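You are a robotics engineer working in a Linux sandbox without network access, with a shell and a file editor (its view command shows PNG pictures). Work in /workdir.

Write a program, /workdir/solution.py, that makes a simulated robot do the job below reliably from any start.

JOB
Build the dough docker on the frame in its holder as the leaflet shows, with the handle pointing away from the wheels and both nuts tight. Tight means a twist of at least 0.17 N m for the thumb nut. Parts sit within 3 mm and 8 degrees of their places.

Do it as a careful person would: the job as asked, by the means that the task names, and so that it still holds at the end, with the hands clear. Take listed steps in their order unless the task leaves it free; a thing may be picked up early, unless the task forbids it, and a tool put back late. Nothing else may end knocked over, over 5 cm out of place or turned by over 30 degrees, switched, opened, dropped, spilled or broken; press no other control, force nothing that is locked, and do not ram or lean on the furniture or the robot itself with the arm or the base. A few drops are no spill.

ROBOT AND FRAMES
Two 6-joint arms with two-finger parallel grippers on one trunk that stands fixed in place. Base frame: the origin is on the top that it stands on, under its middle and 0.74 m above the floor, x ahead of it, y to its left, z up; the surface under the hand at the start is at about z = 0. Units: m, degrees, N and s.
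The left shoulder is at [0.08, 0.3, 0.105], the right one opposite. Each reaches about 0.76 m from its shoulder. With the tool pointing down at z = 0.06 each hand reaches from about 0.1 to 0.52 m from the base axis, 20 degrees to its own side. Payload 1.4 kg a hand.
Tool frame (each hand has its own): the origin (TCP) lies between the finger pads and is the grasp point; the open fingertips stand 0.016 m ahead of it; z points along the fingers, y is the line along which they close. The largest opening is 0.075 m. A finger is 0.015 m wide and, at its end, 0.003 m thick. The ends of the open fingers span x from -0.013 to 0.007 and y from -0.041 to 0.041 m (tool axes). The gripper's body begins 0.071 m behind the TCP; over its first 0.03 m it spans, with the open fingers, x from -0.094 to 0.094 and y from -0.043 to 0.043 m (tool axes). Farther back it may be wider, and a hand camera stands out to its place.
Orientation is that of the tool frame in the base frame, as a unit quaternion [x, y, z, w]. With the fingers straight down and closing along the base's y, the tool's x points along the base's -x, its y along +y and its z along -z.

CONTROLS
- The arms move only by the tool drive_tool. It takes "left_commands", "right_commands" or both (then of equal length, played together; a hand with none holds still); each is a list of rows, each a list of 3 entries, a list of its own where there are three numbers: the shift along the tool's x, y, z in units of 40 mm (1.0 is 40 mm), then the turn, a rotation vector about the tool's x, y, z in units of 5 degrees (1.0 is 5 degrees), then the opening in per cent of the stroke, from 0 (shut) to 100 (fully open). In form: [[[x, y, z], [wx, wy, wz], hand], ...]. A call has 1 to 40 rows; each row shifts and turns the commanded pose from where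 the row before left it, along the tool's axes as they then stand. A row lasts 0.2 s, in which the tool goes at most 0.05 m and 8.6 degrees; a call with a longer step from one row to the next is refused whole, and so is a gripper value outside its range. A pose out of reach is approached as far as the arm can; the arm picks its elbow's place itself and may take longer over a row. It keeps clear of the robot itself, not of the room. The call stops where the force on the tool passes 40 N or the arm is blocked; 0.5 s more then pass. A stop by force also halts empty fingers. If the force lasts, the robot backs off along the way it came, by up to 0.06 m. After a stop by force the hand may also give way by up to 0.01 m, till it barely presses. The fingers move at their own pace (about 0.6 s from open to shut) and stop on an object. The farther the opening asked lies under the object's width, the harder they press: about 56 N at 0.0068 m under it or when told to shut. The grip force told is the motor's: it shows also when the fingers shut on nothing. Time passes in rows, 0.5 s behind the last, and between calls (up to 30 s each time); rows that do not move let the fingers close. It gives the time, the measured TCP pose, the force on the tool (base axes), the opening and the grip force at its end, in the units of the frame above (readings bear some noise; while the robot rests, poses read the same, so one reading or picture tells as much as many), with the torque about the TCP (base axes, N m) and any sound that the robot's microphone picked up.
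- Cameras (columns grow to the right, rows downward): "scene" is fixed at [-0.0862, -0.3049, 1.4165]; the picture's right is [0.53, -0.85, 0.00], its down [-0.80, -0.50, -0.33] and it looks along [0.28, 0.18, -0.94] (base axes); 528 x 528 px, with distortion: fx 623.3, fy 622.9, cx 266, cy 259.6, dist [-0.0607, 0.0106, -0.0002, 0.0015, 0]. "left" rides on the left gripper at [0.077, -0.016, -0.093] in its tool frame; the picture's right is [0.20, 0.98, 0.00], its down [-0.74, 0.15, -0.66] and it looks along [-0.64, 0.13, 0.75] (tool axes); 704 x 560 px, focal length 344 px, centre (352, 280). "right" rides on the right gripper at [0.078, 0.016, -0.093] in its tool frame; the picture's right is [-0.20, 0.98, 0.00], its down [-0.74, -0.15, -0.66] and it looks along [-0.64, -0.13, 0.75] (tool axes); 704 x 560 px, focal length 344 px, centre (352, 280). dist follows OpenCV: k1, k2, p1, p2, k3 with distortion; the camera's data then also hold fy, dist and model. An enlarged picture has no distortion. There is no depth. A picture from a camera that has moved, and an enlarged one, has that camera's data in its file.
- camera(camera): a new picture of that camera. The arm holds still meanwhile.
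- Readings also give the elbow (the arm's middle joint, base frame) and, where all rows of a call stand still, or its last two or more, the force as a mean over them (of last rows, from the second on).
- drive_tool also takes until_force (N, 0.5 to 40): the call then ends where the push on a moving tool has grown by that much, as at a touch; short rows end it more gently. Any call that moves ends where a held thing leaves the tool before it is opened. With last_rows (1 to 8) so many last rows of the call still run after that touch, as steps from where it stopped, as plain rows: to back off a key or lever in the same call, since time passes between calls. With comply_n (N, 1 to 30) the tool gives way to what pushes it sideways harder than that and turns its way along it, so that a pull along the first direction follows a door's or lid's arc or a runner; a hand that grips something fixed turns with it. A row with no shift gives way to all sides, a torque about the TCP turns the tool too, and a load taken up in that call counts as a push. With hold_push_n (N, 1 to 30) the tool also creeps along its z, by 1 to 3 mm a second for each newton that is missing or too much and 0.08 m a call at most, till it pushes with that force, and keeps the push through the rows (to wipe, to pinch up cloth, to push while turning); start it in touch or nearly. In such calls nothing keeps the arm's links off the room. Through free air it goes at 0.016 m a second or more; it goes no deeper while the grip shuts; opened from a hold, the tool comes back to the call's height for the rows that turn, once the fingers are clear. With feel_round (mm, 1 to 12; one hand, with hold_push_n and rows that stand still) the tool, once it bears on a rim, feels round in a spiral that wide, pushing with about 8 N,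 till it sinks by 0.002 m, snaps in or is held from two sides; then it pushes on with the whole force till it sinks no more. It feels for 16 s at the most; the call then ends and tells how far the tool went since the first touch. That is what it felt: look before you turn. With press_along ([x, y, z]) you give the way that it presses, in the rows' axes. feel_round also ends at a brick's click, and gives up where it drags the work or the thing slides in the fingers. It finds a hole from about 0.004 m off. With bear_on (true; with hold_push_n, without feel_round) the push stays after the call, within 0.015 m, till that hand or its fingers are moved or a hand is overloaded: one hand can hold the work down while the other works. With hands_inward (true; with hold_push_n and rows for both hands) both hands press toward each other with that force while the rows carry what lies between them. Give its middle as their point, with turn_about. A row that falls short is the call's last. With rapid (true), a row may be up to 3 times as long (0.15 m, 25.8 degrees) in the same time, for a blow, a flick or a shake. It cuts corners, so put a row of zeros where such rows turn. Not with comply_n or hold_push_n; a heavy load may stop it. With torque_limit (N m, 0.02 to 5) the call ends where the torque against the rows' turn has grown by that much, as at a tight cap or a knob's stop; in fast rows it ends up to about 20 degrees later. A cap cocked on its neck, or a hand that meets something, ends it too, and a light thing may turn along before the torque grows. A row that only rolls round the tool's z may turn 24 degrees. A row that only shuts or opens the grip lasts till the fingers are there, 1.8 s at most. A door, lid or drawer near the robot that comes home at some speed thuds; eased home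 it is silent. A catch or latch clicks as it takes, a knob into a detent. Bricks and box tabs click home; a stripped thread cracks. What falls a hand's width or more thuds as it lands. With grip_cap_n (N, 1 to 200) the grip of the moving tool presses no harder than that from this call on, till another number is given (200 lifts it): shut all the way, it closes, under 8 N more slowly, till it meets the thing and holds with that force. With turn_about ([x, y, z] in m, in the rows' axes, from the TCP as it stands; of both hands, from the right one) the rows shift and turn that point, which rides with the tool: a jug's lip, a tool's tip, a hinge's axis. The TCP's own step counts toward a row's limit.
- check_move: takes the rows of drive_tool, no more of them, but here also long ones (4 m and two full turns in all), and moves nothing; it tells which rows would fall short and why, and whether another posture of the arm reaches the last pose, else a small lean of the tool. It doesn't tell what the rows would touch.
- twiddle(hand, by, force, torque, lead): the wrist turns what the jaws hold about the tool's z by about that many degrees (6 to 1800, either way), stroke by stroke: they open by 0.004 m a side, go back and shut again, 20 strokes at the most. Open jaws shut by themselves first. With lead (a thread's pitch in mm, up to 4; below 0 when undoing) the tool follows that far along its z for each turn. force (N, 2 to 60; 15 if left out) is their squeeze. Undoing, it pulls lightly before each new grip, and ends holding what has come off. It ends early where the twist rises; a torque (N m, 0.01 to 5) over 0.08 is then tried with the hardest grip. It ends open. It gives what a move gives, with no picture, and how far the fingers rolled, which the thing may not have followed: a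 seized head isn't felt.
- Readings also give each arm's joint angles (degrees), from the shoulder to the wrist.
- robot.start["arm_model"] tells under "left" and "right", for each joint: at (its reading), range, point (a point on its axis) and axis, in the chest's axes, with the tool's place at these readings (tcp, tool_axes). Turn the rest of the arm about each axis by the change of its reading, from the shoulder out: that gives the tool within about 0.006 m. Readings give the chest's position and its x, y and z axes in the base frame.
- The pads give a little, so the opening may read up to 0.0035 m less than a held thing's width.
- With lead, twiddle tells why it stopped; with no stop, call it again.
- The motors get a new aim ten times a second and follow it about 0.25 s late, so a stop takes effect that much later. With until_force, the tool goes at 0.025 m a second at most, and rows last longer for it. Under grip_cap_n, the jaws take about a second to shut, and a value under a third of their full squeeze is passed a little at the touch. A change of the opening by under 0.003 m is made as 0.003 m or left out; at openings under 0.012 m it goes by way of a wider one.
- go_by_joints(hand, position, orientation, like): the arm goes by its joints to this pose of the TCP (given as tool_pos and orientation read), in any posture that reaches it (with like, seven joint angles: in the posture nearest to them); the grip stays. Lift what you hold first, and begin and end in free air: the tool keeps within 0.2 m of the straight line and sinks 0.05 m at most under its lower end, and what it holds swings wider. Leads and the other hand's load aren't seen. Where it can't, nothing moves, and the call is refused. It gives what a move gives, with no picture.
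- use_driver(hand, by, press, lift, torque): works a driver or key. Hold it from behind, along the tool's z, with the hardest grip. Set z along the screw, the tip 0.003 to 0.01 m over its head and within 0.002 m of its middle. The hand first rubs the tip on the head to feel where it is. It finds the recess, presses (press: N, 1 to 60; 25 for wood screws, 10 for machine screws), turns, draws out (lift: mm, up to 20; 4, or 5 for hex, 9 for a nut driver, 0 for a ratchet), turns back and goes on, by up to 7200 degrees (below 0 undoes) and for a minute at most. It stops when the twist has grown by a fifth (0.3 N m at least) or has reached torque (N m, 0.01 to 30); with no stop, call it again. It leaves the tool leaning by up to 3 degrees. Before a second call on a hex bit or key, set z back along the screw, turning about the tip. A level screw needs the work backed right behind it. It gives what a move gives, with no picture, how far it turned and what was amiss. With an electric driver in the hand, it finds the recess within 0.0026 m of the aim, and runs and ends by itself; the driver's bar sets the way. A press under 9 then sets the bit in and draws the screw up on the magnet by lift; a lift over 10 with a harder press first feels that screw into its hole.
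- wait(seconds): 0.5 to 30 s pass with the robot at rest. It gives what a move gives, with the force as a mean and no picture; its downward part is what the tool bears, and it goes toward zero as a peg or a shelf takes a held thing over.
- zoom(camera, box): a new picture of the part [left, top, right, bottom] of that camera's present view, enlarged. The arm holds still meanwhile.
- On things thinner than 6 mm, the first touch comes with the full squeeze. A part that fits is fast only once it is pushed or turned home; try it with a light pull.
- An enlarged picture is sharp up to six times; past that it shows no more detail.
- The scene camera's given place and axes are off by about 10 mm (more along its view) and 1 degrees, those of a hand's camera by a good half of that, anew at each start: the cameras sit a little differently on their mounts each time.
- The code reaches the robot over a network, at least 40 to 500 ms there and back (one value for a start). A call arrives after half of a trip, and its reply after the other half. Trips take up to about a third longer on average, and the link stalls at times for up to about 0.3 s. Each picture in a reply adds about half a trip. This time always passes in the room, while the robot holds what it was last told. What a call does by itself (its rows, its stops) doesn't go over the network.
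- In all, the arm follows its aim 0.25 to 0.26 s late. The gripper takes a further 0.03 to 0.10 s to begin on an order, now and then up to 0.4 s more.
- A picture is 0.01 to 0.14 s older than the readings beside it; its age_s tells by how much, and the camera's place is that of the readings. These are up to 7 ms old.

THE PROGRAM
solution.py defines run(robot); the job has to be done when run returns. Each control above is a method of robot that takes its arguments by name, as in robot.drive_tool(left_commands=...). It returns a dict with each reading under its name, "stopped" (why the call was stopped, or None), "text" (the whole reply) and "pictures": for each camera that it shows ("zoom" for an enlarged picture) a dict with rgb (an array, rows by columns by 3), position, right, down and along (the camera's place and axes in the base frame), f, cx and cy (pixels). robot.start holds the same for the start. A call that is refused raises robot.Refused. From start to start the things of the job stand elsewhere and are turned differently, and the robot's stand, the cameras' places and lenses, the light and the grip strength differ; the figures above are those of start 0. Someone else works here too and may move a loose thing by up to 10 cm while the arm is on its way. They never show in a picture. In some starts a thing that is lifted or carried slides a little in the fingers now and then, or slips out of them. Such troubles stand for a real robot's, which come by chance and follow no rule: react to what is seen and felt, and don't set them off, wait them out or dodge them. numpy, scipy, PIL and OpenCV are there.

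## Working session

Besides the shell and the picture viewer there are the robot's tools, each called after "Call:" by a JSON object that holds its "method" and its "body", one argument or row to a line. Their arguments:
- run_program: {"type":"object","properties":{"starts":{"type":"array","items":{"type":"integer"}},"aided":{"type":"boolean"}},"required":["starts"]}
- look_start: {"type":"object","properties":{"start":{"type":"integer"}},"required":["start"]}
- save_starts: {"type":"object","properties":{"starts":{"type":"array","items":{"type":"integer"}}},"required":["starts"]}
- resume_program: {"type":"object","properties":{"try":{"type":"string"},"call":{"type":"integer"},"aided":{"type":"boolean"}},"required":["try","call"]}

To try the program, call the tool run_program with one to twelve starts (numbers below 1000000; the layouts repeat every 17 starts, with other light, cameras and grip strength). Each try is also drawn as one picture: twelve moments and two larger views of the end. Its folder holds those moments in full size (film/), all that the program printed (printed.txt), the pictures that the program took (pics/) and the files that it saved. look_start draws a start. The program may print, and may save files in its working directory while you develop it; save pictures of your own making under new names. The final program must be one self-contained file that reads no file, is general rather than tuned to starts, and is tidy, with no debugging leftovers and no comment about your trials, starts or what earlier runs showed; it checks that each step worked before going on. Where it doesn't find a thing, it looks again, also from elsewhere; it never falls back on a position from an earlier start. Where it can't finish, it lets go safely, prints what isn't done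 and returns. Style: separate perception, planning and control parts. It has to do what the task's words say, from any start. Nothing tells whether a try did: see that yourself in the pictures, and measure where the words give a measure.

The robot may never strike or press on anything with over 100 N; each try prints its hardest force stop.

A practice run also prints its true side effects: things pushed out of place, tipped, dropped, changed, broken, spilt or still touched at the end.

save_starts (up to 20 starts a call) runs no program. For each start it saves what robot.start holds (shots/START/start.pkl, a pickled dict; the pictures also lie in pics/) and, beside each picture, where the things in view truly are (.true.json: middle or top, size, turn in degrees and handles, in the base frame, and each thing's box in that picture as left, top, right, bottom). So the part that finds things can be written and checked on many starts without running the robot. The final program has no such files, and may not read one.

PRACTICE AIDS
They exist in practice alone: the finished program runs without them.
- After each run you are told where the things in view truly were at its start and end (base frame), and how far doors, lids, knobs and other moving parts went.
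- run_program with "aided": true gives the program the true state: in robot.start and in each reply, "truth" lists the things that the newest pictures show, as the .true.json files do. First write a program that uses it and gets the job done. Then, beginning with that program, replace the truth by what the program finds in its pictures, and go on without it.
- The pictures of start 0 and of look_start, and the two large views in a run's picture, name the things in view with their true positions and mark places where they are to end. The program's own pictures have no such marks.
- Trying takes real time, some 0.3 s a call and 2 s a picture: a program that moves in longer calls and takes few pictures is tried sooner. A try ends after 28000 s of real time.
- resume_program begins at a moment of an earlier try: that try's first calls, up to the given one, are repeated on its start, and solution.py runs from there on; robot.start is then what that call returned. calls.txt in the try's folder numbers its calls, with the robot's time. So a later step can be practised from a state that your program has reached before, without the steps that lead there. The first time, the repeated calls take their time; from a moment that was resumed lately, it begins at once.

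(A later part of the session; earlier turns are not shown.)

```bash
cd /workdir/dev && cat src/k_pick.py src/m_job.py
```

```text
# =============================================================================
# Control: fetching a part
# =============================================================================
GRIP_FORCE = 25
MOST_PLANS = 150
LEEWAY = 3 * MM * np.array([(0, 0, 0), (1, 0, 0), (0, 1, 0), (-1, 0, 0), (0, -1, 0)])


class Picker:
    def __init__(self, crew, survey):
        self.crew, self.scene, self.survey = crew, crew.scene, survey
        self.picked = np.eye(4)      # the tool's pose at the last grip

    def holder(self):
        """The hand that holds a part, if one does; a part that has slipped out is noted as lost."""
        for hand in self.crew.hands:
            if hand.held and not hand.holding:
                print(f"a {hand.held.name} has slipped out of the {hand.side} hand")
                self.scene.lost_near, hand.held = hand.tool[:3, 3], None
        return next((hand for hand in self.crew.hands if hand.held), None)

    def fetch(self, step):
        """Gets the step's part into a hand by a grip that can seat it: that hand, and the seated part's pose."""
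        for _ in range(8):
            hand = self.holder()
            if hand:
                seats, cost = mount_costs(self.crew.room(hand, alone=True, margin=1), step, inverse(hand.hold)[None])
                note("seat", ht(seats[0] @ inverse(hand.hold)), cost[0])  # DBG
                if cost[0] < 60:
                    return hand, seats[0]
                self.set_down(hand)
            hand, transfer = self.approach(step)
            if self.take(hand, transfer) and transfer.stop is not None:
                self.set_down(hand, transfer.stop)
        raise Setback("no grip is found that can seat it")

    def parts(self, kind):
        return [thing for thing in self.scene.loose if thing.kind is kind]

    def approach(self, step):
        """Plans the next move of a part, and brings the open hand over it."""
        if self.scene.lost_near is not None or not self.parts(step.kind):
            self.survey.search()
        if not self.parts(step.kind):
            raise Unfinished(f"no {step.kind.name} is to be seen")
        for _ in range(MOST_PLANS):
            rooms = [self.crew.room(hand, alone=True) for hand in self.crew.hands]
            transfer = plan_transfer(rooms, self.parts(step.kind), step)
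            if transfer is None:
                break
            hand = next(hand for hand in self.crew.hands if hand.arm is transfer.arm)
            note("PLAN", step, hand.side, transfer.thing.pose[:2, 3], ht(transfer.pick), round(transfer.cost, 1), transfer.stop is None)  # DBG
            self.crew.park(self.crew.other(hand))
            hand.asked = step.kind.width + FINGER_PLAY
            way = self.crew.way(hand, raised(transfer.pick, HOVER), [shifted(transfer.pick, shift) for shift in LEEWAY])
            if way is not None:
                hand.travel(way)
                return hand, transfer
            hand.shunned.append(transfer.pick)
        for hand in self.crew.hands:
            hand.shunned.clear()
        self.forget(self.parts(step.kind)[0])
        raise Setback("no hand can take it where it is thought to lie")

    def forget(self, thing):
        self.scene.loose.remove(thing)
        self.scene.lost_near = thing.middle

    def sight(self, hand, thing, reach):
        """Looks at a loose part from close by; tells how far it is from where it was believed to be."""
        shot = hand.look(thing.middle, 2.5 if thing.kind.length < 50 else 1.5)
        seen, support = sight_part(shot, thing, reach)
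        if thing.kind in (HANDLE, NUT) and reach > 0.01:
            other = sight_part(shot, Thing(thing.kind, seen).twin(), reach)
            note("twin", round(other[1], 2))  # DBG
            seen, support = other if other[1] > support + 0.04 else (seen, support)
        note("sight", thing.kind.name, round(support, 2), (seen - thing.pose)[:3, 3] / MM, versus(thing.kind, seen))  # DBG
        if support < 0.36:
            self.forget(thing)
            self.scene.misses.append(thing.middle)
            raise Setback(f"the {thing.kind.name} is not where it was seen")
        off, thing.pose = distance(seen, thing.pose) + 0.2 * MM * turn_between(seen, thing.pose), seen
        return off

    def take(self, hand, transfer):
        """Goes down on the part, grips it and lifts it; tells if it did, for a closer look may call for a new plan."""
        thing, kind = transfer.thing, transfer.thing.kind
        grasp = inverse(thing.pose) @ transfer.pick
        for _ in range(3):
            off = self.sight(hand, thing, 25 * MM)
            if np.isinf(self.crew.room(hand, margin=2).cost(raised(thing.pose @ grasp, MM)[None], hand.asked, thing)[0]):
                hand.shunned.append(thing.pose @ grasp)
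                return False
            if off < 4 * MM:
                break
            hand.glide(raised(thing.pose @ grasp, HOVER))
        try:
            hand.settle(thing.pose @ grasp, 1.5 * MM, tries=2)
            self.sight(hand, thing, 6 * MM)
            if distance(hand.tool, thing.pose @ grasp) > 1.8 * MM:
                hand.settle(thing.pose @ grasp, 1.2 * MM)
            self.grip(hand, thing, thing.pose @ grasp @ inverse(transfer.grip))
        except Setback:
            hand.shunned.append(transfer.pick)
            hand.open_to(kind.width + FINGER_PLAY)
            hand.rise(HOVER)
            raise
        hand.rise(HOVER)
        see_held(hand, hand.look(hand.tool[:3, 3], 3 if kind.length < 50 else 1.7))
        return True

    def grip(self, hand, thing, place):
        hand.open_to(0, GRIP_FORCE)
        hand.held, hand.hold, self.picked = thing.kind, inverse(hand.tool) @ place, hand.tool
        hand.hold[1, 3] -= carried(hand.hold, thing.kind.solids[0].pose[:3, 3] * (0, 0, 1))[1]
        note("gripped", hand.opening, hand.reply[hand.side + "_grip_force"])  # DBG
        if not hand.holding:
            hand.held = None
            raise Setback(f"the fingers did not close on the {thing.kind.name}")
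        self.scene.loose.remove(thing)

    def set_down(self, hand, wish=None):
        """Sets the held part down: at the wished pose if it can, else upright, else as it lay."""
        kind, grip, room = hand.held, inverse(hand.hold), self.crew.room(hand, margin=1)
        places = [*resting_places(room, kind, grip)[:15], *resting_places(room, kind, grip, (self.picked @ hand.hold)[:3, :3])[:15]]
        if wish is not None and np.isfinite(room.cost(raised(wish @ grip, 3 * MM)[None], kind.width)[0]):
            places.insert(0, wish)
        for place in places:
            way = self.crew.way(hand, raised(place @ grip, HOVER), [place @ grip])
            if way is not None:
                hand.travel(way)
                see_held(hand, hand.look(hand.tool[:3, 3], 3 if kind.length < 50 else 1.7))
                hand.glide(raised(place @ inverse(hand.hold), 6 * MM))
                hand.press(raised(place @ inverse(hand.hold), -MM), 0.15)
                hand.open_to(kind.width + RELEASE_PLAY)
                hand.held = None
                if lean_of(place) < 5:
                    self.scene.loose.append(Thing(kind, place))
                else:
                    self.scene.lost_near = place[:3, 3]
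                    hand.press(hand.tool @ pose(-20 * MM * UP))
                hand.rise(HOVER)
                return
        raise Setback(f"there is no place to set the {kind.name} down")


def see_held(hand, shot):
    """Finds how the part sits in the fingers now."""
    fit = find_held(hand.held, shot.view, inverse(hand.arm.camera_in_tool), hand.hold)
    hold = hand.arm.camera_in_tool @ fit.pose
    note("held", round(fit.support, 2), fit.count, drift(hand.hold, hold)[:3] / MM, np.degrees(drift(hand.hold, hold)[3:]), versus(hand.held, shot.camera @ fit.pose))  # DBG
    if fit.support > 0.25:
        hand.hold = hold
    return fit


# =============================================================================
# Control: the job
# =============================================================================
class Job:
    def __init__(self, robot):
        self.crew = Crew(robot)
        self.survey = Survey(self.crew)
        self.picker = Picker(self.crew, self.survey)

    @property
    def steps_left(self):
        return leaflet_steps()[len(self.crew.scene.mounted):]

    def build(self):
        if not self.crew.scene.things():  # DBG
            self.survey.look_round()
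        while self.steps_left:
            checkpoint(self, "step")  # DBG
            self.do(self.steps_left[0])
        self.survey.inspect()

    def do(self, step):
        for _ in range(ATTEMPTS):
            try:
                hand, goal = self.picker.fetch(step)
                (Screwing if step.kind is NUT else Mounting)(self.crew, hand, step, goal).run()
            except Setback as setback:
                print(f"{step}: {setback}")
                note("SETBACK", setback)  # DBG
            if step not in self.steps_left:
                return
        raise Unfinished(f"{ATTEMPTS} attempts have failed")

    def leave(self):
        """Sets down what is still held, and takes both hands clear."""
        for hand in self.crew.hands:
            try:
                if self.picker.holder() is hand:
                    self.picker.set_down(hand)
                self.crew.park(hand)
            except Setback as setback:
                print(f"the {hand.side} hand is not clear: {setback}")


def run(robot):
    job = Job(robot)
    job = begin(robot)  # DBG
    try:
        job.build()
        print("The dough docker is built, and both nuts are tight.")
    except (Setback, Unfinished) as trouble:
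        print(f"Stopped: {trouble}. Not done: {'; '.join(map(str, job.steps_left)) or 'the last check'}.")
    job.leave()
```

```bash
cd /workdir/dev && cat src/l_mount.py
```

```text
# =============================================================================
# Control: putting a part on the frame; heights are of its underside, in mm over the frame's foot
# =============================================================================
SEAT_TOLERANCE = 2.0
NUT_SINKS = 3.0           # a nut slides that far onto its stud before the thread takes
NUT_PITCH = 1.0
NUT_CLEAR = 50.0          # the opening while the hand goes back
TIGHT_TORQUE = 0.25       # N m; well over the twist asked for, and under that at which the pads slip
SHORT_STROKE = 35.0       # degrees, once the nut has begun to resist
MOST_TURNS = 11
ATTEMPTS = 6


class Mounting:
    """Lines the held part up with its post, slides it down, lets it go and checks that it sits."""

    def __init__(self, crew, hand, step, goal):
        self.crew, self.scene, self.hand, self.step, self.kind = crew, crew.scene, hand, step, step.kind
        self.assembly = self.scene.assembly()
        self.seat = inverse(self.scene.frame) @ goal
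        self.frame = self.scene.frame        # as this hand finds it in its present posture
        self.watcher = None
        self.level = STUD_TOP                # of the part, as last known

    def tool_at(self, height, spin=0.0, frame=None):
        """The tool's pose with the part at that height, plumb over or under the middle of the stud."""
        middle = (SHOULDER + STUD_TOP) / 2
        part = (self.frame if frame is None else frame) @ raised(self.seat, (middle - self.step.z) * MM)
        return spun_about_z(raised(part, (height - middle) * MM), spin) @ inverse(self.hand.hold)

    def height(self, frame=None):
        part = (self.hand.tool @ self.hand.hold)[:3, 3]
        return carried(inverse(self.frame if frame is None else frame), part)[2] / MM

    def run(self):
        self.arrive()
        try:
            self.put_on()
            self.hand.held = None
        except Setback:
            if self.hand.holding or not self.has_dropped_on():
                self.withdraw()
                raise
        self.finish()
        self.scene.mounted.append(Thing(self.kind, self.scene.frame @ self.seat))
        self.withdraw()

    def arrive(self, offset=0.0):
        """Brings the hand over the stud; the offset (mm) tells how much lower than the part's underside it may hang."""
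        self.crew.park(self.crew.other(self.hand))
        self.watcher, self.frame = None, self.scene.frame
        poses = np.array([self.tool_at(STUD_TOP + height - offset) for height in APPROACH])
        handy = np.isfinite(self.crew.room(self.hand, margin=1).cost(poses, self.hand.asked))
        if not self.crew.go(self.hand, poses[handy]):
            self.hand.shunned.append(poses[0])
            raise Setback("there is no way to the frame")

    def put_on(self):
        self.aim()
        if self.kind is LINK:
            self.pass_edge(STUD_TOP, 7)
        else:
            self.frame = self.pass_edge(STUD_TOP, STUD_TOP - SHOULDER - 5)
            self.pass_edge(SHOULDER, 7)
        self.slide_down(self.lowest())
        self.hand.open_to(self.kind.width + RELEASE_PLAY)

    def aim(self):
        if self.kind in (HANDLE, LINK, NUT):
            self.call_watcher()
        self.frame = self.sight_frame()
        self.hand.glide(self.tool_at(STUD_TOP + 5), 0.3)
        self.frame = self.sight_frame()

    def finish(self):
        """Fastens the part that is on its post; it cannot be fetched anew, so setbacks are dealt with here."""
        for attempt in range(ATTEMPTS):
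            try:
                if self.fasten(afresh=attempt > 0):
                    return
            except Setback as setback:
                print(f"{self.step}: {setback}")
                note("SETBACK", setback)  # DBG
        raise Unfinished(f"the {self.kind.name} is on its post, but not home")

    def fasten(self, afresh):
        """Tells whether the part sits on its seat; from the second time on, it is first pushed down."""
        if afresh:
            self.push()
        for _ in range(2):      # at the first look it may still be sliding
            self.level = self.height_on_post(self.step.z - 1, self.level + 4)
            if self.level < self.step.z + SEAT_TOLERANCE:
                return True
        return False

    def push(self):
        """Pushes the part down with the fingertips of whichever hand has room for that."""
        self.withdraw()
        part = Thing(self.kind, self.scene.frame @ self.seat)
        self.scene.loose.append(part)
        try:
            plans = [(*plan_push(self.crew.room(hand, alone=True), self.step), hand) for hand in self.crew.hands]
            tool, cost, hand = min(plans, key=lambda plan: plan[1])
            note("PUSH", hand.side, ht(tool), cost)  # DBG
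            if not np.isfinite(cost):
                raise Setback("no hand has room to push it down")
            self.hand, hand.hold, hand.asked = hand, inverse(tool) @ part.pose, TIPS.width + RELEASE_PLAY
            part.pose = raised(part.pose, (self.level - self.step.z) * MM)
            self.arrive(offset=self.kind.height)
        finally:
            self.scene.loose.remove(part)
        for height in (self.level + 12, self.level + 4):
            found = self.sight_on_post(hand, self.frame, self.step.z - 1, self.level + 4)
            if found:
                self.level, self.frame = found
            hand.glide(self.tool_at(height), 0.4)
        self.slide_down(self.step.z - 4)
        hand.rise(6 * MM, 0.3)

    def withdraw(self):
        self.hand.rise((STUD_TOP + APPROACH[0] - self.height()) * MM, 0.3 if self.hand.holding else 0.7)
        self.dismiss_watcher()

    def dismiss_watcher(self):
        if self.watcher:
            self.crew.park(self.watcher)
            self.watcher = None

    def call_watcher(self):
        """Brings the other hand's camera to where it sees the part from the side."""
        if not self.watcher:
            watcher, part = self.crew.other(self.hand), (self.hand.tool @ self.hand.hold)[:3, 3]
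            watcher.asked = MAX_OPENING
            across = heading_of(part - self.hand.arm.camera(self.hand.joints)[:3, 3])
            if self.crew.go(watcher, lookouts(self.crew.room(watcher), part - 0.02 * UP, across)[:6]):
                self.watcher = watcher

    def sight_frame(self):
        """Where the frame stands for the hand, from how the cameras see the held part stand to it."""
        hand, kind = self.hand, self.kind
        if not hand.holding:
            raise Setback(f"the {kind.name} is no longer in the fingers")
        shot = hand.look((hand.tool @ hand.hold)[:3, 3] - 0.01 * UP, 2)
        held = see_held(hand, shot)
        stand = locate(self.assembly, shot.view.behind(kind.shape, held.pose), [shot.seen(self.frame)],
                       trust(2 * MM, 0.7, 0.7), 6 * MM)
        note("frame", round(stand.support, 2), stand.count, rel(held, stand), versus(None, shot.camera @ stand.pose))  # DBG
        draw(shot, [(kind.shape, held.pose), (self.assembly, stand.pose)], "aim")  # DBG
        sightings = [(held, stand)] if min(held.support, stand.support) > 0.25 else []
        frame, part = shot.camera @ stand.pose if sightings else self.frame, hand.tool @ hand.hold
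        if not sightings:
            self.call_watcher()
        if self.watcher:
            shot = self.watcher.look(part[:3, 3] - 0.01 * UP, 3.5)
            held, stand = watch_held(shot, self.assembly, self.scene.frame, kind, finger_shape(round(hand.opening)),
                                     inverse(frame) @ part, hand.hold)
            note("watch", round(stand.support, 2), round(held.support, 2), held.count, rel(held, stand))  # DBG
            draw(shot, [(kind.shape, held.pose), (self.assembly, stand.pose)], "watch")  # DBG
            if min(held.support, stand.support) > 0.3:
                sightings.append((held, stand))
        if not sightings:
            raise Setback(f"the frame is not seen under the {kind.name}")
        seen = frame @ relative_pose(sightings)
        note("fused", rel(relative_pose(sightings)), true_place(kind))  # DBG
        hand.hold = inverse(hand.tool) @ pose(part[:3, 3], seen[:3, :3])
        return shifted(frame, part[:3, 3] - seen[:3, 3])

    def pass_edge(self, edge, depth):
        """Slides the part that far (mm) past an edge of its post; where the frame is then seen to stand."""
        hand = self.hand
        for _ in range(4):
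            hand.settle(self.tool_at(edge + 3), 1.0 * MM, hand.hold[:3, 3])
            stopped = hand.press(self.tool_at(edge - depth), 0.2)
            frame = self.sight_frame()
            note("EDGE", edge, stopped, self.height(frame), hand.strain / MM)  # DBG
            if self.height(frame) < edge - min(depth - 3.7, 3):
                return frame
            hand.rise((edge + 6 - self.height(frame)) * MM, 0.2)
            self.call_watcher()
            self.frame = self.sight_frame()
            hand.glide(self.tool_at(edge + 5), 0.3)
            self.frame = self.sight_frame()
        raise Setback(f"the {self.kind.name} does not go onto its post")

    def lowest(self):
        """The height down to which the hand has room to carry the part."""
        left = free_descent(self.crew.room(self.hand, margin=1), self.step,
                            (self.scene.frame @ self.seat @ inverse(self.hand.hold))[None])[0][0]
        return min(self.step.z + left / MM - 2, SHOULDER if self.kind is LINK else SHOULDER - 7)

    def slide_down(self, bottom):
        top = self.height()
        for height in np.linspace(top, bottom, int(abs(top - bottom) / 28) + 2)[1:]:
            stopped = self.hand.press(self.tool_at(height))
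            note("down", round(height), self.hand.strain / MM, self.hand.reply[self.hand.side + "_wrist_force"], tru(self.kind.name.split()[-1], "frame")[-90:])  # DBG
            if stopped or self.hand.strain[2] < -7 * MM:
                break
        self.level = self.height()

    def sight_on_post(self, hand, frame, low, high):
        """The height of the part that is let go on its post, and where the frame stands; None if it is not seen."""
        low, high = (low - self.step.z) * MM, (high - self.step.z) * MM
        middle = carried(frame @ self.seat, UP * (low + high + self.kind.height * MM) / 2)
        shot = hand.look(middle, 2 if high - low < 0.03 else 1.3)
        part, stand = find_on_post(shot, self.assembly, frame, self.kind, self.seat, low, high)
        relative = inverse(stand.pose) @ part.pose
        note("POST", round(part.support, 2), part.count, round(stand.support, 2), rel(relative), "seat", self.step.z)  # DBG
        if min(part.support, stand.support) < 0.28 or part.count < 25:
            return None
        return relative[2, 3] / MM, shot.camera @ stand.pose

    def height_on_post(self, low, high):
        """How high the part is on its post; where this hand cannot tell, the other one looks."""
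        found = self.sight_on_post(self.hand, self.frame, low, high)
        if found is None:
            self.call_watcher()
            found = self.watcher and self.sight_on_post(self.watcher, self.scene.frame, low, high)
        if found is None:
            raise Setback(f"the {self.kind.name} is not seen on its post")
        return found[0]

    def has_dropped_on(self):
        """Whether a part that has left the fingers is on its post all the same."""
        self.hand.open_to(self.kind.width + RELEASE_PLAY)
        self.withdraw()
        high = STUD_TOP - NUT_SINKS if self.kind is NUT else max(self.step.z, SHOULDER - 10)
        poses = lookouts(self.crew.room(self.hand), carried(self.scene.frame @ self.seat, 0.04 * UP), yaw_of(self.scene.frame))
        found = self.crew.go(self.hand, poses[:6]) and self.sight_on_post(self.hand, self.scene.frame, self.step.z - 1, high + 1)
        if found:
            self.level, self.hand.held = found[0], None
        return bool(found)


class Screwing(Mounting):
    """Sets a nut on its stud and turns it down, stroke by stroke, till the twist stops the hand twice running."""

    def put_on(self):
        self.aim()
        self.pass_edge(STUD_TOP, NUT_SINKS + 2)
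        self.level = STUD_TOP - NUT_SINKS

    def return_to_nut(self):
        self.hand.open_to(NUT_CLEAR)
        self.withdraw()
        self.arrive()
        for above in (6, 0):
            found = self.sight_on_post(self.hand, self.frame, self.step.z - 1, STUD_TOP - NUT_SINKS + 1)
            if found is None:
                raise Setback("the thumb nut is not seen on its stud")
            self.level, self.frame = found
            self.hand.glide(self.tool_at(self.level + above), 0.3)

    def stroke_span(self):
        """How far the hand has room to turn clockwise."""
        angles = np.arange(0, 200, 5)
        room = self.crew.room(self.hand)
        cost = np.max([room.cost(np.array([self.tool_at(height, -angle, self.scene.frame) for angle in angles]), NUT_CLEAR)
                       for height in (self.step.z, STUD_TOP)], axis=0)
        return angles[max(6, np.argmax(np.append(cost, np.inf) > max(8, cost[0] + 1)) - 1)]

    def fasten(self, afresh):
        hand = self.hand
        if afresh or distance(hand.tool, self.tool_at(self.level)) > 10 * MM:
            self.return_to_nut()
        self.dismiss_watcher()
        span = self.stroke_span()
        frames = [self.frame, self.frame]        # as found from both ends of the stroke

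        def arc(height, start, end):
            return hand.arm.joints_for(np.array([self.tool_at(height, -angle, blend(*frames, angle / span))
                                                 for angle in np.linspace(start, end, 25)]))

        def look(end, height):
            found = self.sight_on_post(hand, frames[end], height - 2, height + 2)
            if found:
                frames[end] = blend(frames[end], found[1], 0.7)
            return found[0] if found else height

        height, total, stops = self.level, 0, []
        checkpoint(None, "fasten", [self.hand.side, self.step.x, self.seat, self.frame])  # DBG
        while total < MOST_TURNS * 360:
            push = 2.0 if height > STUD_TOP - NUT_SINKS - 0.6 else 0.3
            pace, squeeze = (0.9, 6.5) if height > self.step.z + 0.9 else (0.5, 10)
            end = min(span, SHORT_STROKE) if any(stops[-3:]) else span
            stopped = hand.follow(arc(height - push, 0, end), pace, NUT.width - squeeze, grip_cap_n=200, torque_limit=TIGHT_TORQUE)
            turned = np.clip(wrap(yaw_of(self.frame @ self.seat) - yaw_of(hand.tool @ hand.hold) - 90) + 90, 0, span)
            note("STROKE", len(stops), round(turned), "of", end, hand.opening, hand.reply[hand.side + "_grip_force"], hand.strain / MM, hand.reply[hand.side + "_wrist_torque"], stopped, tru("nut", "frame"))  # DBG
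            height, total = max(self.step.z, height - NUT_PITCH * turned / 360), total + max(turned, 30)
            stops.append(bool(stopped) and "torque" in stopped)
            hand.open_to(NUT_CLEAR)
            if sum(stops[-3:]) >= 2 and turned < SHORT_STROKE and height < self.step.z + 1.5:
                return True
            if turned > span - 5 and len(stops) % 6 == 1:
                height = look(1, height)
            hand.follow(arc(height, turned, 0))
            height = look(0, height)
        raise Unfinished("the thumb nut does not come tight")
```

```bash
cd /workdir/dev && cat src/f1_scene.py src/f2_sight.py src/f3_find.py; cat hook.py build.py
```

```text
# =============================================================================
# Perception: what is known of the table
# =============================================================================
class Scene:
    def __init__(self):
        self.holder = self.frame = self.leaflet = self.rest = None
        self.loose, self.mounted = [], []
        self.lost_near = None     # where a part was last known to be, till it is looked for
        self.misses = []          # places where a part was expected and a close look showed none

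    def things(self):
        return self.loose + self.mounted

    def missing(self, kind):
        return STOCK[kind] - sum(thing.kind is kind for thing in self.things())

    def is_free(self, point, margin):
        return all(thing.gap_to(point) > margin for thing in self.loose)

    def assembly(self):
        """The edge model of the frame with all that is on it; the wheels may have spun, so their spikes are left out."""
        shape = Shape().add(FRAME).add(HOLDER, edges=False)
        for thing in self.mounted:
            shape.add(HUB if thing.kind is WHEEL else thing.kind.shape, inverse(self.frame) @ thing.pose)
        return shape

    def cover(self):
        """What stands on the table and is no loose part, as solids that hide the table."""
        shape = Shape()
        shape.drum(75, 0, 300)
        if self.leaflet is not None:
            depth, height = LEAFLET_LENGTH * np.sin(np.radians(LEAFLET_LEAN)), LEAFLET_LENGTH * np.cos(np.radians(LEAFLET_LEAN))
            corners = [(x, side * (LEAFLET_WIDTH / 2 + 8), z) for side in (-1, 1) for x, z in ((-12, 0), (depth, 0), (depth - 12, height))]
            shape.solid(carried(self.leaflet, np.array(corners) * MM) / MM)
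        if self.holder is not None:
            shape.solid(carried(self.holder, box_corners((-68, -43, 0), (68, 43, PLATE_TOP)) * MM) / MM)
            shape.add(self.assembly(), self.frame, edges=False)
        return shape

    def furniture(self):
        """The leaflet, and all behind it."""
        if self.leaflet is None:
            return []
        depth = LEAFLET_LENGTH * np.sin(np.radians(LEAFLET_LEAN))
        board = box((0, -LEAFLET_WIDTH / 2, 0), (120, LEAFLET_WIDTH / 2, LEAFLET_LENGTH))
        return [board.at(self.leaflet @ pose(rotation=turn([0, LEAFLET_LEAN, 0]))),
                box((depth, -1500, 0), (depth + 500, 1500, 1000)).at(self.leaflet)]

    def fixtures(self):
        """The holder, the frame and the link's block; till the frame is found, all the room between the hands."""
        if self.holder is None:
            return [box((330, -200, 0), (900, 200, STUD_TOP))]
        solids = [box((-65, -40, 0), (65, 40, PLATE_TOP)).at(self.holder), box((-86, -12, 0), (86, 12, 7)).at(self.holder)]
        solids += [cylinder(radius, 0, top, x).at(self.frame) for x in (ROUND_POST, SQUARE_POST)
                   for radius, top in ((6, SHOULDER), (3, STUD_TOP))]
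        if self.rest is not None:
            solids += [box((-29, -17, 0), (29, 17, REST_HEIGHT)).at(self.rest), box((-50, -12, 0), (50, 12, 6)).at(self.rest)]
        return solids


# =============================================================================
# Perception: a part from close by, in the fingers and on the frame
# =============================================================================
PAD = np.array([0.0, 0.0, 9 * MM])      # where the fingers bear on a part, in the tool's axes


def sight_part(shot, thing, reach):
    """A loose part within reach (m) of where it is believed to lie: its pose, and how well it is shown."""
    kind = thing.kind
    yaws = (0,) if not kind.spin and lean_of(thing.pose) < 45 or reach < 0.01 else np.arange(-15, 16, 6)
    guesses = [shot.seen(turned_about(thing.pose, thing.middle, turn(UP * yaw))) for yaw in yaws]
    up = np.abs(thing.pose[2, :3])
    fit = locate(kind.shape, shot.view, guesses, trust(5 * MM, 1 + 4 * up[:2], 1 + 4 * up[2]), reach)
    seen = Thing(kind, shot.camera @ fit.pose)
    yaw = turn_vector(seen.pose[:3, :3] @ thing.pose[:3, :3].T)[2] if kind.spin or up[2] < 0.7 else 0
    draw(shot, [(kind.shape, fit.pose)], "sight")  # DBG
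    return shifted(turned_about(thing.pose, thing.middle, turn(UP * yaw)), seen.middle - thing.middle), fit.support


def find_held(kind, view, tool, hold):
    """A part between the fingers of a tool (in the camera's axes); it may have swung or slid since it had that hold."""
    best = locate(kind.shape, view, [tool @ hold], trust(1.5 * MM, (1, 1.5), 1), 2.5 * MM, scale=2.5, keep=2)
    for swings, reach in (((-10, -5, 5, 10), 3 * MM), (range(-40, 41, 5), 10 * MM)):
        guesses = [tool @ turned_about(hold, PAD, turn([0, swing, 0])) for swing in swings]
        fit = locate(kind.shape, view, guesses, trust(2 * MM, (1, 2), 1), reach, scale=2.5, keep=4)
        if fit.support > 0.9 * best.support and fit.evidence > 1.15 * best.evidence:
            best = fit
        if best.support > 0.45:
            break
    return best


def watch_held(shot, assembly, frame, kind, fingers, relative, hold):
    """Fits of a part in the other hand's fingers, believed at that pose relative to the frame, and of the frame."""
    gripped = Shape().add(kind.shape).add(fingers, inverse(hold))
    seen = shot.seen(frame)
    stand = locate(assembly, shot.view.behind(gripped, seen @ relative), [seen], trust(2 * MM, 0.7, 0.7), 6 * MM)
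    view = shot.view.behind(assembly, stand.pose)
    tool = locate(gripped, view, [stand.pose @ relative], trust(2 * MM, 1, 1), 6 * MM, scale=2).pose @ inverse(hold)
    return find_held(kind, view.behind(fingers, tool), tool, hold), stand


def relative_pose(sightings):
    """The part's pose in the frame's axes, from fits of both in each of some views."""
    first, total, pull = None, np.zeros((6, 6)), np.zeros(6)
    for part, frame in sightings:
        relative = inverse(frame.pose) @ part.pose
        first = relative if first is None else first
        back = relative[:3, :3].T
        carry = np.block([[back, -back @ np.cross(relative[:3, 3], np.eye(3)).T], [np.zeros((3, 3)), back]])
        sight = np.append(part.pose[:3, 3] @ part.pose[:3, :3], np.zeros(3))
        weights = np.linalg.inv(np.linalg.inv(part.weights) + carry @ np.linalg.inv(frame.weights) @ carry.T
                                + 0.015 ** 2 * np.outer(sight, sight) + np.linalg.inv(trust(0.15 * MM, 0.3, 0.3)))
        total, pull = total + weights, pull + weights @ drift(first, relative)
    step = np.linalg.solve(total, pull)
    return first @ pose(step[:3], turn(np.degrees(step[3:])))


def find_on_post(shot, assembly, frame, kind, seat, low, high):
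    """Fits of a part that is on its post, between those heights (m) over its seat, and of the frame."""
    shape = HUB if kind is WHEEL else kind.shape
    seen = shot.seen(frame)
    stand = locate(assembly, shot.view.behind(shape, seen @ raised(seat, max(low, 0))), [seen], trust(2 * MM, 1, 1), 6 * MM)
    guesses = [stand.pose @ raised(seat, height) for height in np.arange(low, high + 2 * MM, 2 * MM)]
    play = (0.3 if kind is NUT else 0.6) * MM
    part = locate(shape, shot.view.behind(assembly, stand.pose), guesses,
                  trust((play, play, 2 * MM), 0.5 if kind is NUT else 1.5, 2), 1.5 * MM, scale=2.5, keep=4)
    draw(shot, [(shape, part.pose), (assembly, stand.pose)], "post")  # DBG
    return part, stand


# =============================================================================
# Perception: finding things on the table
# =============================================================================
MAP_STEP, MAP_HEIGHT, MAP_RANGE = 4 * MM, 12 * MM, 0.56
MAP_POINTS = np.stack(np.meshgrid(np.arange(0, 0.85, MAP_STEP), np.arange(-0.7, 0.7, MAP_STEP), MAP_HEIGHT),
                      axis=-1)[:, :, 0]
LEAST_SUPPORT = {HANDLE: 0.58, WHEEL: 0.45, NUT: 0.45, RING: 0.45, SLEEVE: 0.5, LINK: 0.66}


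class TableMap:
    """A wide view laid flat on the table, and how strongly each tint shows there."""

    def __init__(self, shot, cover):
        self.shot, picture, camera = shot, shot.view.pictures[-1], shot.camera
        points = carried(inverse(camera), MAP_POINTS)
        pixels = picture.project(points)
        self.range = np.linalg.norm(points, axis=-1)
        seen = picture.contains(pixels) & (self.range < MAP_RANGE)
        seen[seen] = ~shot.view.blind.hides(points[seen], np.zeros(3))
        seen[seen] = ~cover.hides(MAP_POINTS[seen], camera[:3, 3])
        self.seen = cv2.erode(seen.astype(np.uint8), np.ones((3, 3), np.uint8)) > 0
        colours = cv2.remap(cv2.GaussianBlur(picture.rgb, (0, 0), 1.2), pixels.astype(np.float32), None, cv2.INTER_LINEAR)
        grey = np.median(colours[seen], axis=0) if seen.any() else np.full(3, 128)
        colours[~self.seen] = grey
        red, green, blue = np.moveaxis(np.log((colours + 10.0) / (grey + 10.0)), -1, 0)
        light = np.log((colours[..., 1] + 10.0) / (cv2.medianBlur(colours[..., 1].copy(), 25) + 10.0))
        plain = np.maximum(np.abs(red - green), np.abs(green - blue)) < 0.22
        tints = {"white": light * plain / 0.35, "black": -light * plain / 0.7,
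                 "green": (green - np.maximum(red, blue)) / 0.35,
                 "red": (red - green - 1.5 * np.abs(green - blue)) / 0.6,
                 "wood": np.minimum(2.5 * (red - green), green - blue - 0.3 * (red - green)) / 0.25}
        self.tints = {name: np.clip(1.25 * tint - 0.25, 0, 1).astype(np.float32) for name, tint in tints.items()}
        self.tints["any"] = np.max(list(self.tints.values()), axis=0)

    def spots(self, tint, size):
        """Places where a patch of about that size (mm) has the tint, and how promising each is."""
        blur = 0.3 * size * MM / MAP_STEP
        patch = cv2.GaussianBlur(self.tints[tint], (0, 0), blur) - cv2.GaussianBlur(self.tints[tint], (0, 0), 4 * blur)
        peaks = (patch >= cv2.dilate(patch, np.ones((7, 7), np.uint8))) & (patch > 0.1) & self.seen
        return [(strength / (far + 0.15), self.shot, point)
                for strength, far, point in zip(patch[peaks], self.range[peaks], MAP_POINTS[peaks])]


def at_height(eye, point, height):
    """Where the eye's ray through the point has that height."""
    return eye + (point - eye) * (height - eye[2]) / (point[2] - eye[2])


def fit_on_table(kind, shot, spot, lie):
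    """A part that lies in that way (its pose at the origin) round the spot, and how well the view shows it."""
    eye, middle = shot.camera[:3, 3], kind.solids[0].pose[:3, 3]
    height = carried(lie, middle)[2]
    period = kind.spin if lean_of(lie) < 45 or lean_of(lie) > 135 else 360
    guesses = []
    for yaw in np.arange(0, period or 1, min(period / 4, 12) or 1):
        T = upright((0, 0, 0), yaw) @ lie
        guesses.append(shot.seen(shifted(T, at_height(eye, spot, height) - carried(T, middle))))
    fit = locate(kind.shape, shot.view.wide(), guesses, trust(12 * MM, 2, 6), (8 + 0.25 * kind.length) * MM, scale=0.8)
    T = shot.camera @ fit.pose
    whole = len(kind.shape.outline(inverse(fit.pose)[:3, 3])[0])
    found = at_height(eye, carried(T, middle), height)
    T = upright((0, 0, 0), heading_of((T[:3, :3] @ lie[:3, :3].T)[:, 0])) @ lie
    return Thing(kind, shifted(T, found - carried(T, middle))), fit.support * min(1, fit.count / (0.8 * whole))


def lies_of(kind, fallen):
    """The ways in which a part may lie on the table, as its poses at the origin."""
    lies = [pose(UP * REST_HEIGHT * MM)] if kind is LINK else []
    if fallen or not lies:
        lies.append(np.eye(4))
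    if fallen and kind not in (WHEEL, LINK):
        lies.append(pose(UP * kind.width / 2 * MM, turn([90, 0, 0])))
    if fallen and kind is NUT:
        lies.append(pose(UP * kind.height * MM, turn([180, 0, 0])))
    return lies


def candidates(maps, scene, kind):
    """Spots that may be a part of that kind and are not yet accounted for, the most promising first."""
    tried = []
    for _, shot, spot in sorted((spot for table in maps for spot in table.spots(kind.tint, min(kind.length, 60))),
                                key=lambda spot: -spot[0]):
        if scene.is_free(spot, 6 * MM) and sum(np.linalg.norm(spot - other) < 0.025 for other in tried) < 3:
            tried.append(spot)
            yield shot, spot


def find_parts(maps, scene, fallen):
    """Adds to the scene those of the missing parts that the maps show, the best shown first."""
    spots = {kind: candidates(maps, scene, kind) for kind in STOCK}
    for _, (kind, least) in itertools.product(range(3), LEAST_SUPPORT.items()):
        batch = itertools.islice(spots[kind], 12 + 5 * scene.missing(kind) if scene.missing(kind) else 0)
        found = [fit_on_table(kind, shot, spot, lie) for shot, spot in batch for lie in lies_of(kind, fallen)]
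        for thing, support in sorted(found, key=lambda find: -find[1]):
            doubt = 0.04 * sum(np.linalg.norm(miss - thing.middle) < 0.02 for miss in scene.misses) ** 2
            if support > least + doubt and scene.missing(kind) and scene.is_free(thing.middle, 10 * MM):
                note("found", kind.name, round(support, 2), thing.middle[:2] / MM, round(lean_of(thing.pose)), versus(kind, thing.pose))  # DBG
                scene.loose.append(thing)
                if kind is LINK and scene.rest is None:
                    scene.rest = upright(thing.pose[:3, 3] * (1, 1, 0), yaw_of(thing.pose))


def either_way(view, T):
    """The frame in its holder near that pose, the better way round, and its lead in evidence over the other."""
    worse, better = sorted((refine(FRAME_IN_HOLDER, view, start, start, trust(0.03, 5, 8))
                            for start in (T, spun_about_z(T, 180))), key=lambda fit: fit.evidence)
    return better, better.evidence - worse.evidence


def find_holder(maps):
    """The frame in its holder, at one of the largest patches of wood, from cameras that may be some degrees off."""
    spots = sorted((spot for table in maps for spot in table.spots("wood", 100)), key=lambda spot: -spot[0])
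    for _, shot, spot in spots[:6]:
        eye, guesses = shot.camera[:3, 3], []
        for x, y in itertools.product((-4, 0, 4), repeat=2):
            camera = turned_about(shot.camera, eye, turn([x, y, 0]))
            middle = at_height(eye, carried(camera @ inverse(shot.camera), spot), MAP_HEIGHT)
            guesses += [inverse(camera) @ upright(middle * (1, 1, 0), yaw) for yaw in range(0, 180, 15)]
        view = shot.view.wide()
        fit, _ = either_way(view, locate(FRAME_IN_HOLDER, view, guesses, trust(0.03, 5, 8), 0.04, scale=0.4, keep=5).pose)
        note("holder", round(fit.support, 2), fit.count, versus(None, shot.camera @ fit.pose))  # DBG
        if fit.support > 0.55 and fit.count > 150:
            seen = shot.camera @ fit.pose
            return upright(seen[:3, 3] * (1, 1, 0), yaw_of(seen))
    return None


def sight_holder(shot, holder, roughly):
    """The frame in its holder from close by; roughly tells that the camera may still be some degrees off."""
    if roughly:
        pivot = shot.arm.tool(shot.joints)[:3, 3]
        guesses = [shot.seen(turned_about(holder, pivot, turn([x, y, 0]))) for x in range(-6, 7, 3) for y in range(-6, 7, 3)]
        fit = locate(FRAME_IN_HOLDER, shot.view.wide(), guesses, trust(0.03, 5, 5), 0.03, scale=0.7, keep=5)
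    else:
        fit = locate(FRAME_IN_HOLDER, shot.view, [shot.seen(holder)], trust(0.01, 2, 2), 0.008, scale=0.8, keep=2)
    return either_way(shot.view, fit.pose)


def find_leaflet(shots):
    """The leaflet's pose: the middle of its lower edge, with x pointing away. It is lighter than what lies round it."""
    lean = np.radians(LEAFLET_LEAN)
    slope, side = np.array([np.sin(lean), 0, np.cos(lean)]), np.array([0.0, 1.0, 0.0])
    border = [(side * y, slope) for y in np.linspace(-0.47, 0.47, 14) * LEAFLET_WIDTH]
    border += [(side * end * LEAFLET_WIDTH / 2 + slope * up, -end * side)
               for end in (-1, 1) for up in np.linspace(0.05, 0.7, 8) * LEAFLET_LENGTH]
    border, inward = np.moveaxis(np.array(border), 1, 0)
    lights = []
    for shot in shots:
        picture = shot.view.pictures[-1].reduced(2)
        light = np.log(cv2.morphologyEx(picture.rgb[..., 1], cv2.MORPH_CLOSE, np.ones((5, 5), np.uint8)) + np.float32(10))
        rays = picture.rays(np.moveaxis(np.indices(light.shape)[::-1, ::4, ::4], 0, -1))
        hidden = shot.view.blind.hides(rays.reshape(-1, 3), np.zeros(3)).reshape(rays.shape[:2]).astype(np.uint8)
        light[cv2.resize(cv2.dilate(hidden, np.ones((3, 3), np.uint8)), light.shape[::-1]) > 0] = np.nan
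        lights.append((inverse(shot.camera), picture, light))

    def score(places, margin):
        local = np.vstack([border + margin * inward, border - margin * inward]) * MM
        points = local @ spun(2, -np.radians(places[:, 2])) + (places * (1, 1, 0))[:, None]
        total = np.zeros(len(places))
        for camera, picture, light in lights:
            pixels = picture.project(carried(camera, points)).astype(np.float32)
            inside, outside = np.split(cv2.remap(light, pixels, None, cv2.INTER_NEAREST, borderValue=np.nan), 2, axis=1)
            total += np.nansum(np.clip(inside - outside, -0.3, 0.3), axis=1)
        return total

    places = np.array(list(itertools.product(np.arange(0.3, 0.8, 0.025), np.arange(-0.45, 0.46, 0.03), range(-72, 73, 8))))
    step = np.array([0.025, 0.03, 8])
    for margin in (22, 14, 9, 6):
        scores = score(places, margin)
        best = places[np.argsort(-scores)[:12]]
        step /= 2
        places = np.unique((best[:, None] + step * np.array(list(itertools.product((-1, 0, 1), repeat=3)))).reshape(-1, 3), axis=0)
    return upright(best[0] * (1, 1, 0), best[0, 2]) if scores.max() > 6 else None


# ---------------------------------------------------------------- development harness
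import builtins, json, os, pickle, sys, time, traceback
np.set_printoptions(precision=1, suppress=True, linewidth=200)
NAMES = {'docker wheel': WHEEL, 'spacer ring': RING, 'long sleeve': SLEEVE, 'docker handle': HANDLE, 'top link': LINK, 'thumb nut': NUT}
KINDS = {k.name: k for k in STOCK}
class Dev:
    calls = 0; clock = 0; truth = []; log = None; job = None; state = None
class Counted:
    def __init__(self, robot, start):
        self.robot, self.start, self.Refused = robot, start, robot.Refused
    def __getattr__(self, name):
        def call(**kw):
            Dev.calls += 1
            r = getattr(self.robot, name)(**kw)
            Dev.clock = r.get('clock', Dev.clock)
            if r.get('truth'): Dev.truth = r['truth']
            for l in r.get('text', '').splitlines():
                if not l.startswith(('clock', 'left_', 'right_', 'chest', 'left joints allow', 'right joints allow')) and name not in ('zoom', 'camera', 'check_move'): note('  >', l[:250])
            return r
        return call
def tru(*names):
    return ' | '.join('%s %s y%.0f t%s' % (t['name'].split()[-1], (np.array(t['centre']) * 1e3).round().astype(int), t['yaw'], t.get('tilt')) for t in sorted(Dev.truth, key=lambda t: (t['name'] == 'docker frame', t['centre'][2])) if t['name'].split()[-1] in names and abs(t['centre'][2]) > .024)
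def note(*a):
    print('%4d %5.0f' % (Dev.calls, Dev.clock), *[round(float(x), 2) if isinstance(x, (float, np.floating)) else x for x in a], file=Dev.log, flush=True)
def ht(T): return '%.0f/%.0f' % (wrap(heading_of(T[:3, 1]) - 90), np.degrees(np.arctan2(T[:3, 2] @ np.cross(T[:3, 1], UP), -T[2, 2])))
def versus(kind, T):
    mid = carried(T, kind.solids[0].pose[:3, 3] if kind else (0, 0, .0815))
    c = [t for t in Dev.truth if NAMES.get(t['name'], 0) is kind or (kind is None and t['name'] == 'docker frame')]
    if not c: return ''
    t = min(c, key=lambda t: np.linalg.norm(mid - t['centre']))
    return 'est-true %s yaw %.1f true tilt %s est %.1f' % ((mid - t['centre']) / MM, wrap(yaw_of(T) - t['yaw'], (kind.spin or 1e-3) if kind else 360), t.get('tilt'), lean_of(T))
def draw(shot, items, name):
    pic = shot.view.pictures[0]; im = pic.rgb[:, :, ::-1].copy()
    for k, (shape, T) in enumerate(items):
        for p, P, n in View([pic], shot.view.blind).edges(shape, T):
            for u in p.project(P): cv2.circle(im, (int(round(u[0] * 16)), int(round(u[1] * 16))), 12, [(255, 0, 255), (0, 255, 255), (255, 255, 0)][k % 3], -1, cv2.LINE_AA, 4)
    os.makedirs('dbg', exist_ok=True); cv2.imwrite('dbg/%04d_%s.jpg' % (Dev.calls, name), im)
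    pickle.dump(dict(side=shot.arm.side, joints=shot.joints, pics=[(cv2.imencode('.png', p.rgb)[1], p.focal, p.centre) for p in shot.view.pictures], blind=shot.view.blind.solids, camera=shot.camera,
                     cit=shot.arm.camera_in_tool, poses=[T for _, T in items], truth=Dev.truth, mounted=len(Dev.job.crew.scene.mounted)), open('dbg/%04d_%s.pkl' % (Dev.calls, name), 'wb'))
def plain(x):
    if isinstance(x, Kind): return ('@kind', x.name)
    if isinstance(x, Thing): return ('@Thing', {k: plain(v) for k, v in vars(x).items()})
    if isinstance(x, list): return [plain(v) for v in x]
    return x
def revive(x):
    if isinstance(x, tuple) and x and isinstance(x[0], str):
        if x[0] == '@kind': return KINDS[x[1]]
        if x[0] == '@Thing': return Thing(**{k: revive(v) for k, v in x[1].items()})
    if isinstance(x, list): return [revive(v) for v in x]
    return x
def checkpoint(_, name, extra=None):
    crew = Dev.job.crew
    s = dict(name=name, calls=Dev.calls, extra=plain(extra), scene={k: plain(v) for k, v in vars(crew.scene).items()},
             hands=[dict({k: plain(v) for k, v in vars(h).items() if k not in ('robot', 'arm', 'reply')}, reply={k: v for k, v in h.reply.items() if k != 'pictures'}) for h in crew.hands],
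             arms=[(h.arm.mount, h.arm.errors) for h in crew.hands])
    os.makedirs('cp', exist_ok=True); pickle.dump(s, open('cp/%04d.pkl' % Dev.calls, 'wb')); note('checkpoint', name, Dev.calls, 'real %.0f cpu %.0f' % (time.time() - Dev.t0, time.process_time()))
def begin(robot):
    Dev.log = open('log.txt', 'w'); Dev.t0 = time.time()
    if 'arm_model' in robot.start and robot.start['clock'] == 0:
        pickle.dump(robot.start, open('start.pkl', 'wb')); Dev.truth = robot.start.get('truth') or []
        Dev.job = Job(Counted(robot, robot.start))
        return Dev.job
    s = pickle.load(open(RESUME, 'rb'))
    job = Dev.job = Job(Counted(robot, pickle.load(open(ORIGIN, 'rb')))); Dev.calls = s['calls']
    vars(job.crew.scene).update({k: revive(v) for k, v in s['scene'].items()})
    for h, d, (m, e) in zip(job.crew.hands, s['hands'], s['arms']):
        vars(h).update({k: revive(v) for k, v in d.items()}); h.arm.mount = m; h.arm.set_errors(e)
    Dev.state = (s['name'], revive(s['extra']))
    if 'experiment' in globals(): experiment(job, Dev.state)
    return job
def true_place(kind):
    f = [t for t in Dev.truth if t['name'] == 'docker frame']; c = [t for t in Dev.truth if NAMES.get(t['name'], 0) is kind and t['centre'][2] > .1]
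    if not f or not c: return ''
    f = f[0]; t = max(c, key=lambda t: t['centre'][2]); p = carried(inverse(upright(np.array(f['centre']) - .0815 * UP, f['yaw'])), t['centre']) / MM
    return 'true mid %s tilt %s frame tilt %s' % (p.round(1), t.get('tilt'), f.get('tilt'))
def rel(a, b=None):
    T = a if b is None else inverse(b.pose) @ a.pose
    return '%s lean %s' % ((T[:3, 3] / MM).round(1), np.degrees(T[:2, 2]).round(1))
_run = run
def run(robot):
    try: _run(robot)
    except Exception:
        traceback.print_exc(file=Dev.log); Dev.log.flush(); print('FAILED', traceback.format_exc()[-500:])
    note('END real %.0f cpu %.0f' % (time.time() - Dev.t0, time.process_time()))
"""build.py final | build.py dev|EXPERIMENT.py [RUN CALL]"""
import sys,glob,re,os
src=''.join(open(f).read() for f in sorted(glob.glob('/workdir/dev/src/*.py')))
if sys.argv[1]=='final':
    src=src.replace("        if not self.crew.scene.things():  # DBG\n    ","")
    out=''.join(l for l in src.splitlines(True) if '# DBG' not in l).rstrip()+'\n'
else:
    out=src+open('/workdir/dev/hook.py').read()+(open(sys.argv[1]).read() if sys.argv[1]!='dev' else '')
    out=out.replace("    job = Job(robot)\n","")
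    if len(sys.argv)>2:
        d=glob.glob('/workdir/runs/%s'%sys.argv[2])[0]
        o=d
        while not os.path.exists(o+'/start.pkl'): o=re.search(r"ORIGIN = '(.*)/start.pkl'",open(o+'/solution.py').read()).group(1)
        out+="\nRESUME = '%s/cp/%04d.pkl'\nORIGIN = '%s/start.pkl'\n"%(d,int(sys.argv[3]),o); print(os.path.basename(d))
compile(out,'solution.py','exec'); open('/workdir/solution.py','w').write(out); print(len(out.splitlines()),'lines')
```

```bash
cd /workdir/dev && cat t13.py t38.py cpl.py
```

```text
from dv import *
load_src(globals(),'g')
import time
NAMES={'docker wheel':WHEEL,'spacer ring':RING,'long sleeve':SLEEVE,'docker handle':HANDLE,'top link':LINK,'thumb nut':NUT}
def true_pose(t):
    c=np.array(t['centre']); c[2]=0 if t['name']!='top link' else .012
    if t['name']=='docker handle': c=c-direction(float(t['yaw']))*.055
    if t['name']=='leaflet': return upright(c-direction(t['yaw']+90.)*.0965,t['yaw']+90)
    return upright(c,t['yaw'])
def truth_of(n):
    T={}
    for f in glob.glob(f'/workdir/shots/{n}/pics/*.true.json'):
        j=json.load(open(f))
        for t in (j if isinstance(j,list) else j['things']): T[(t['name'],tuple(t['centre']))]=t
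    if os.path.exists(f'/workdir/runs/007_start{n}/truth.json'): T={i:t for i,t in enumerate(json.load(open(f'/workdir/runs/007_start{n}/truth.json')))}
    return list(T.values())
def true_scene(T):
    s=Scene()
    for t in T:
        if t['name'] in NAMES: s.loose.append(Thing(NAMES[t['name']],true_pose(t)))
        if t['name']=='docker frame': s.frame=s.holder=true_pose(t)
        if t['name']=='leaflet': s.leaflet=true_pose(t)
        if t['name']=='top link': s.rest=raised(true_pose(t),-.012)
    return s
def park(a): return a.joints_for(parking(a))
def ht(T): return '%4.0f/%3.0f'%(heading_of(T[:3,1])-90 if 1 else 0, np.degrees(np.arctan2(T[:3,2]@np.cross(T[:3,1],UP),-T[2,2])))
if __name__=='__main__':
  for n in map(int,sys.argv[1:]):
    st=pk(f'/workdir/shots/{n}/start.pkl'); arms=[Arm(h,st) for h in ('left','right')]; s=true_scene(truth_of(n)); print('layout',n,len(s.loose),s.leaflet is not None)
    for step in leaflet_steps():
      for k in range(4):
        t=time.time(); rooms=[Room(a,s,b,park(b)) for a,b in (arms,arms[::-1])]
        th=[x for x in s.loose if x.kind is step.kind]
        if not th: print('  missing',step.kind.name); break
        p=plan_transfer(rooms,th,step)
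        if not p: print('  %-12s NONE'%step.kind.name,[x.pose[:2,3] for x in th],[mount_costs(r,step)[1].min().round(1) for r in rooms],[[pick_costs(r,x)[1].min().round(1) for r in rooms] for x in th]); s.loose.remove(th[0]); break
        if not p.mounts or p.cost>3 or step.kind in(HANDLE,LINK): print('  %-12s %-5s'%(step.kind.name,p.arm.side),p.thing.pose[:2,3],'pick',ht(p.pick),'put',ht(p.goal@p.grip),p.grip[:3,3].round(3)*1e3,'cost %.1f  %.1fs'%(p.cost,time.time()-t),'' if p.mounts else p.goal[:2,3])
        if p.mounts: s.loose.remove(p.thing); break
        p.thing.pose=p.goal
      s.mounted.append(Thing(step.kind,s.frame@step.seat))
from t13 import *
np.set_printoptions(precision=1,linewidth=220)
for n in map(int,sys.argv[1:]):
  for err in (-7,-4,0):
    st=pk(f'/workdir/shots/{n}/start.pkl'); arms=[Arm(h,st) for h in ('left','right')]; s=true_scene(truth_of(n)); steps=leaflet_steps()
    for a in arms: e=np.zeros(12); e[3]=err; a.set_errors(e)
    if s.leaflet is None: s.leaflet=s.frame@upright((0,0,0),90)@pose((.14,-.03,0))
    for step in steps[:10]:
        s.loose.remove([x for x in s.loose if x.kind is step.kind][0]) if [x for x in s.loose if x.kind is step.kind] else 0; s.mounted.append(Thing(step.kind,s.frame@step.seat))
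    step=steps[10]; print('layout',n,'err',err,s.frame[:2,3]*1e3,yaw_of(s.frame)); G=grips(HANDLE)[0]
    for a,b in (arms,arms[::-1]):
        r=Room(a,s,b,park(b)); c=mount_costs(r,step,G)[1].reshape(4,2,-1)
        stops=[Thing(HANDLE,T) for T in spare_places(r,HANDLE)]
        p=np.min([pick_costs(r,x)[1] for x in stops],axis=0).reshape(4,2,-1)
        o=''
        for i in range(4):
          for h in range(2):
            if np.isfinite(c[i,h]+p[i,h]).any(): o+=' | %s %d '%(HANDLE.sites[i][:2],h*180)+' '.join('%d:%.0f+%.0f'%(t,v,l) for t,v,l in zip(range(-50,61,5),c[i,h],p[i,h]) if np.isfinite(v+l))
        s.loose.append(Thing(HANDLE,s.frame@step.seat)); T,k=plan_push(r,step); s.loose.pop()
        print('  ',a.side,'push',ht(T),round(k,1),o)
"""load a checkpoint offline"""
from dv import *
load_src(globals(),'m')
exec(open('/workdir/dev/hook.py').read().split('_run = run')[0])
class Fake:
    Refused=Exception
    def __init__(s,start): s.start=start
def load_cp(run,call):
    global RESUME,ORIGIN
    d=glob.glob('/workdir/runs/'+run)[0]; RESUME='%s/cp/%04d.pkl'%(d,call); o=d
    while not os.path.exists(o+'/start.pkl'): o=re.search(r"ORIGIN = '(.*)/start.pkl'",open(o+'/solution.py').read()).group(1)
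    ORIGIN=o+'/start.pkl'
    cwd=os.getcwd(); os.chdir('/tmp'); job=begin(Fake({'clock':1})); os.chdir(cwd); Dev.log=sys.stdout
    return job
```

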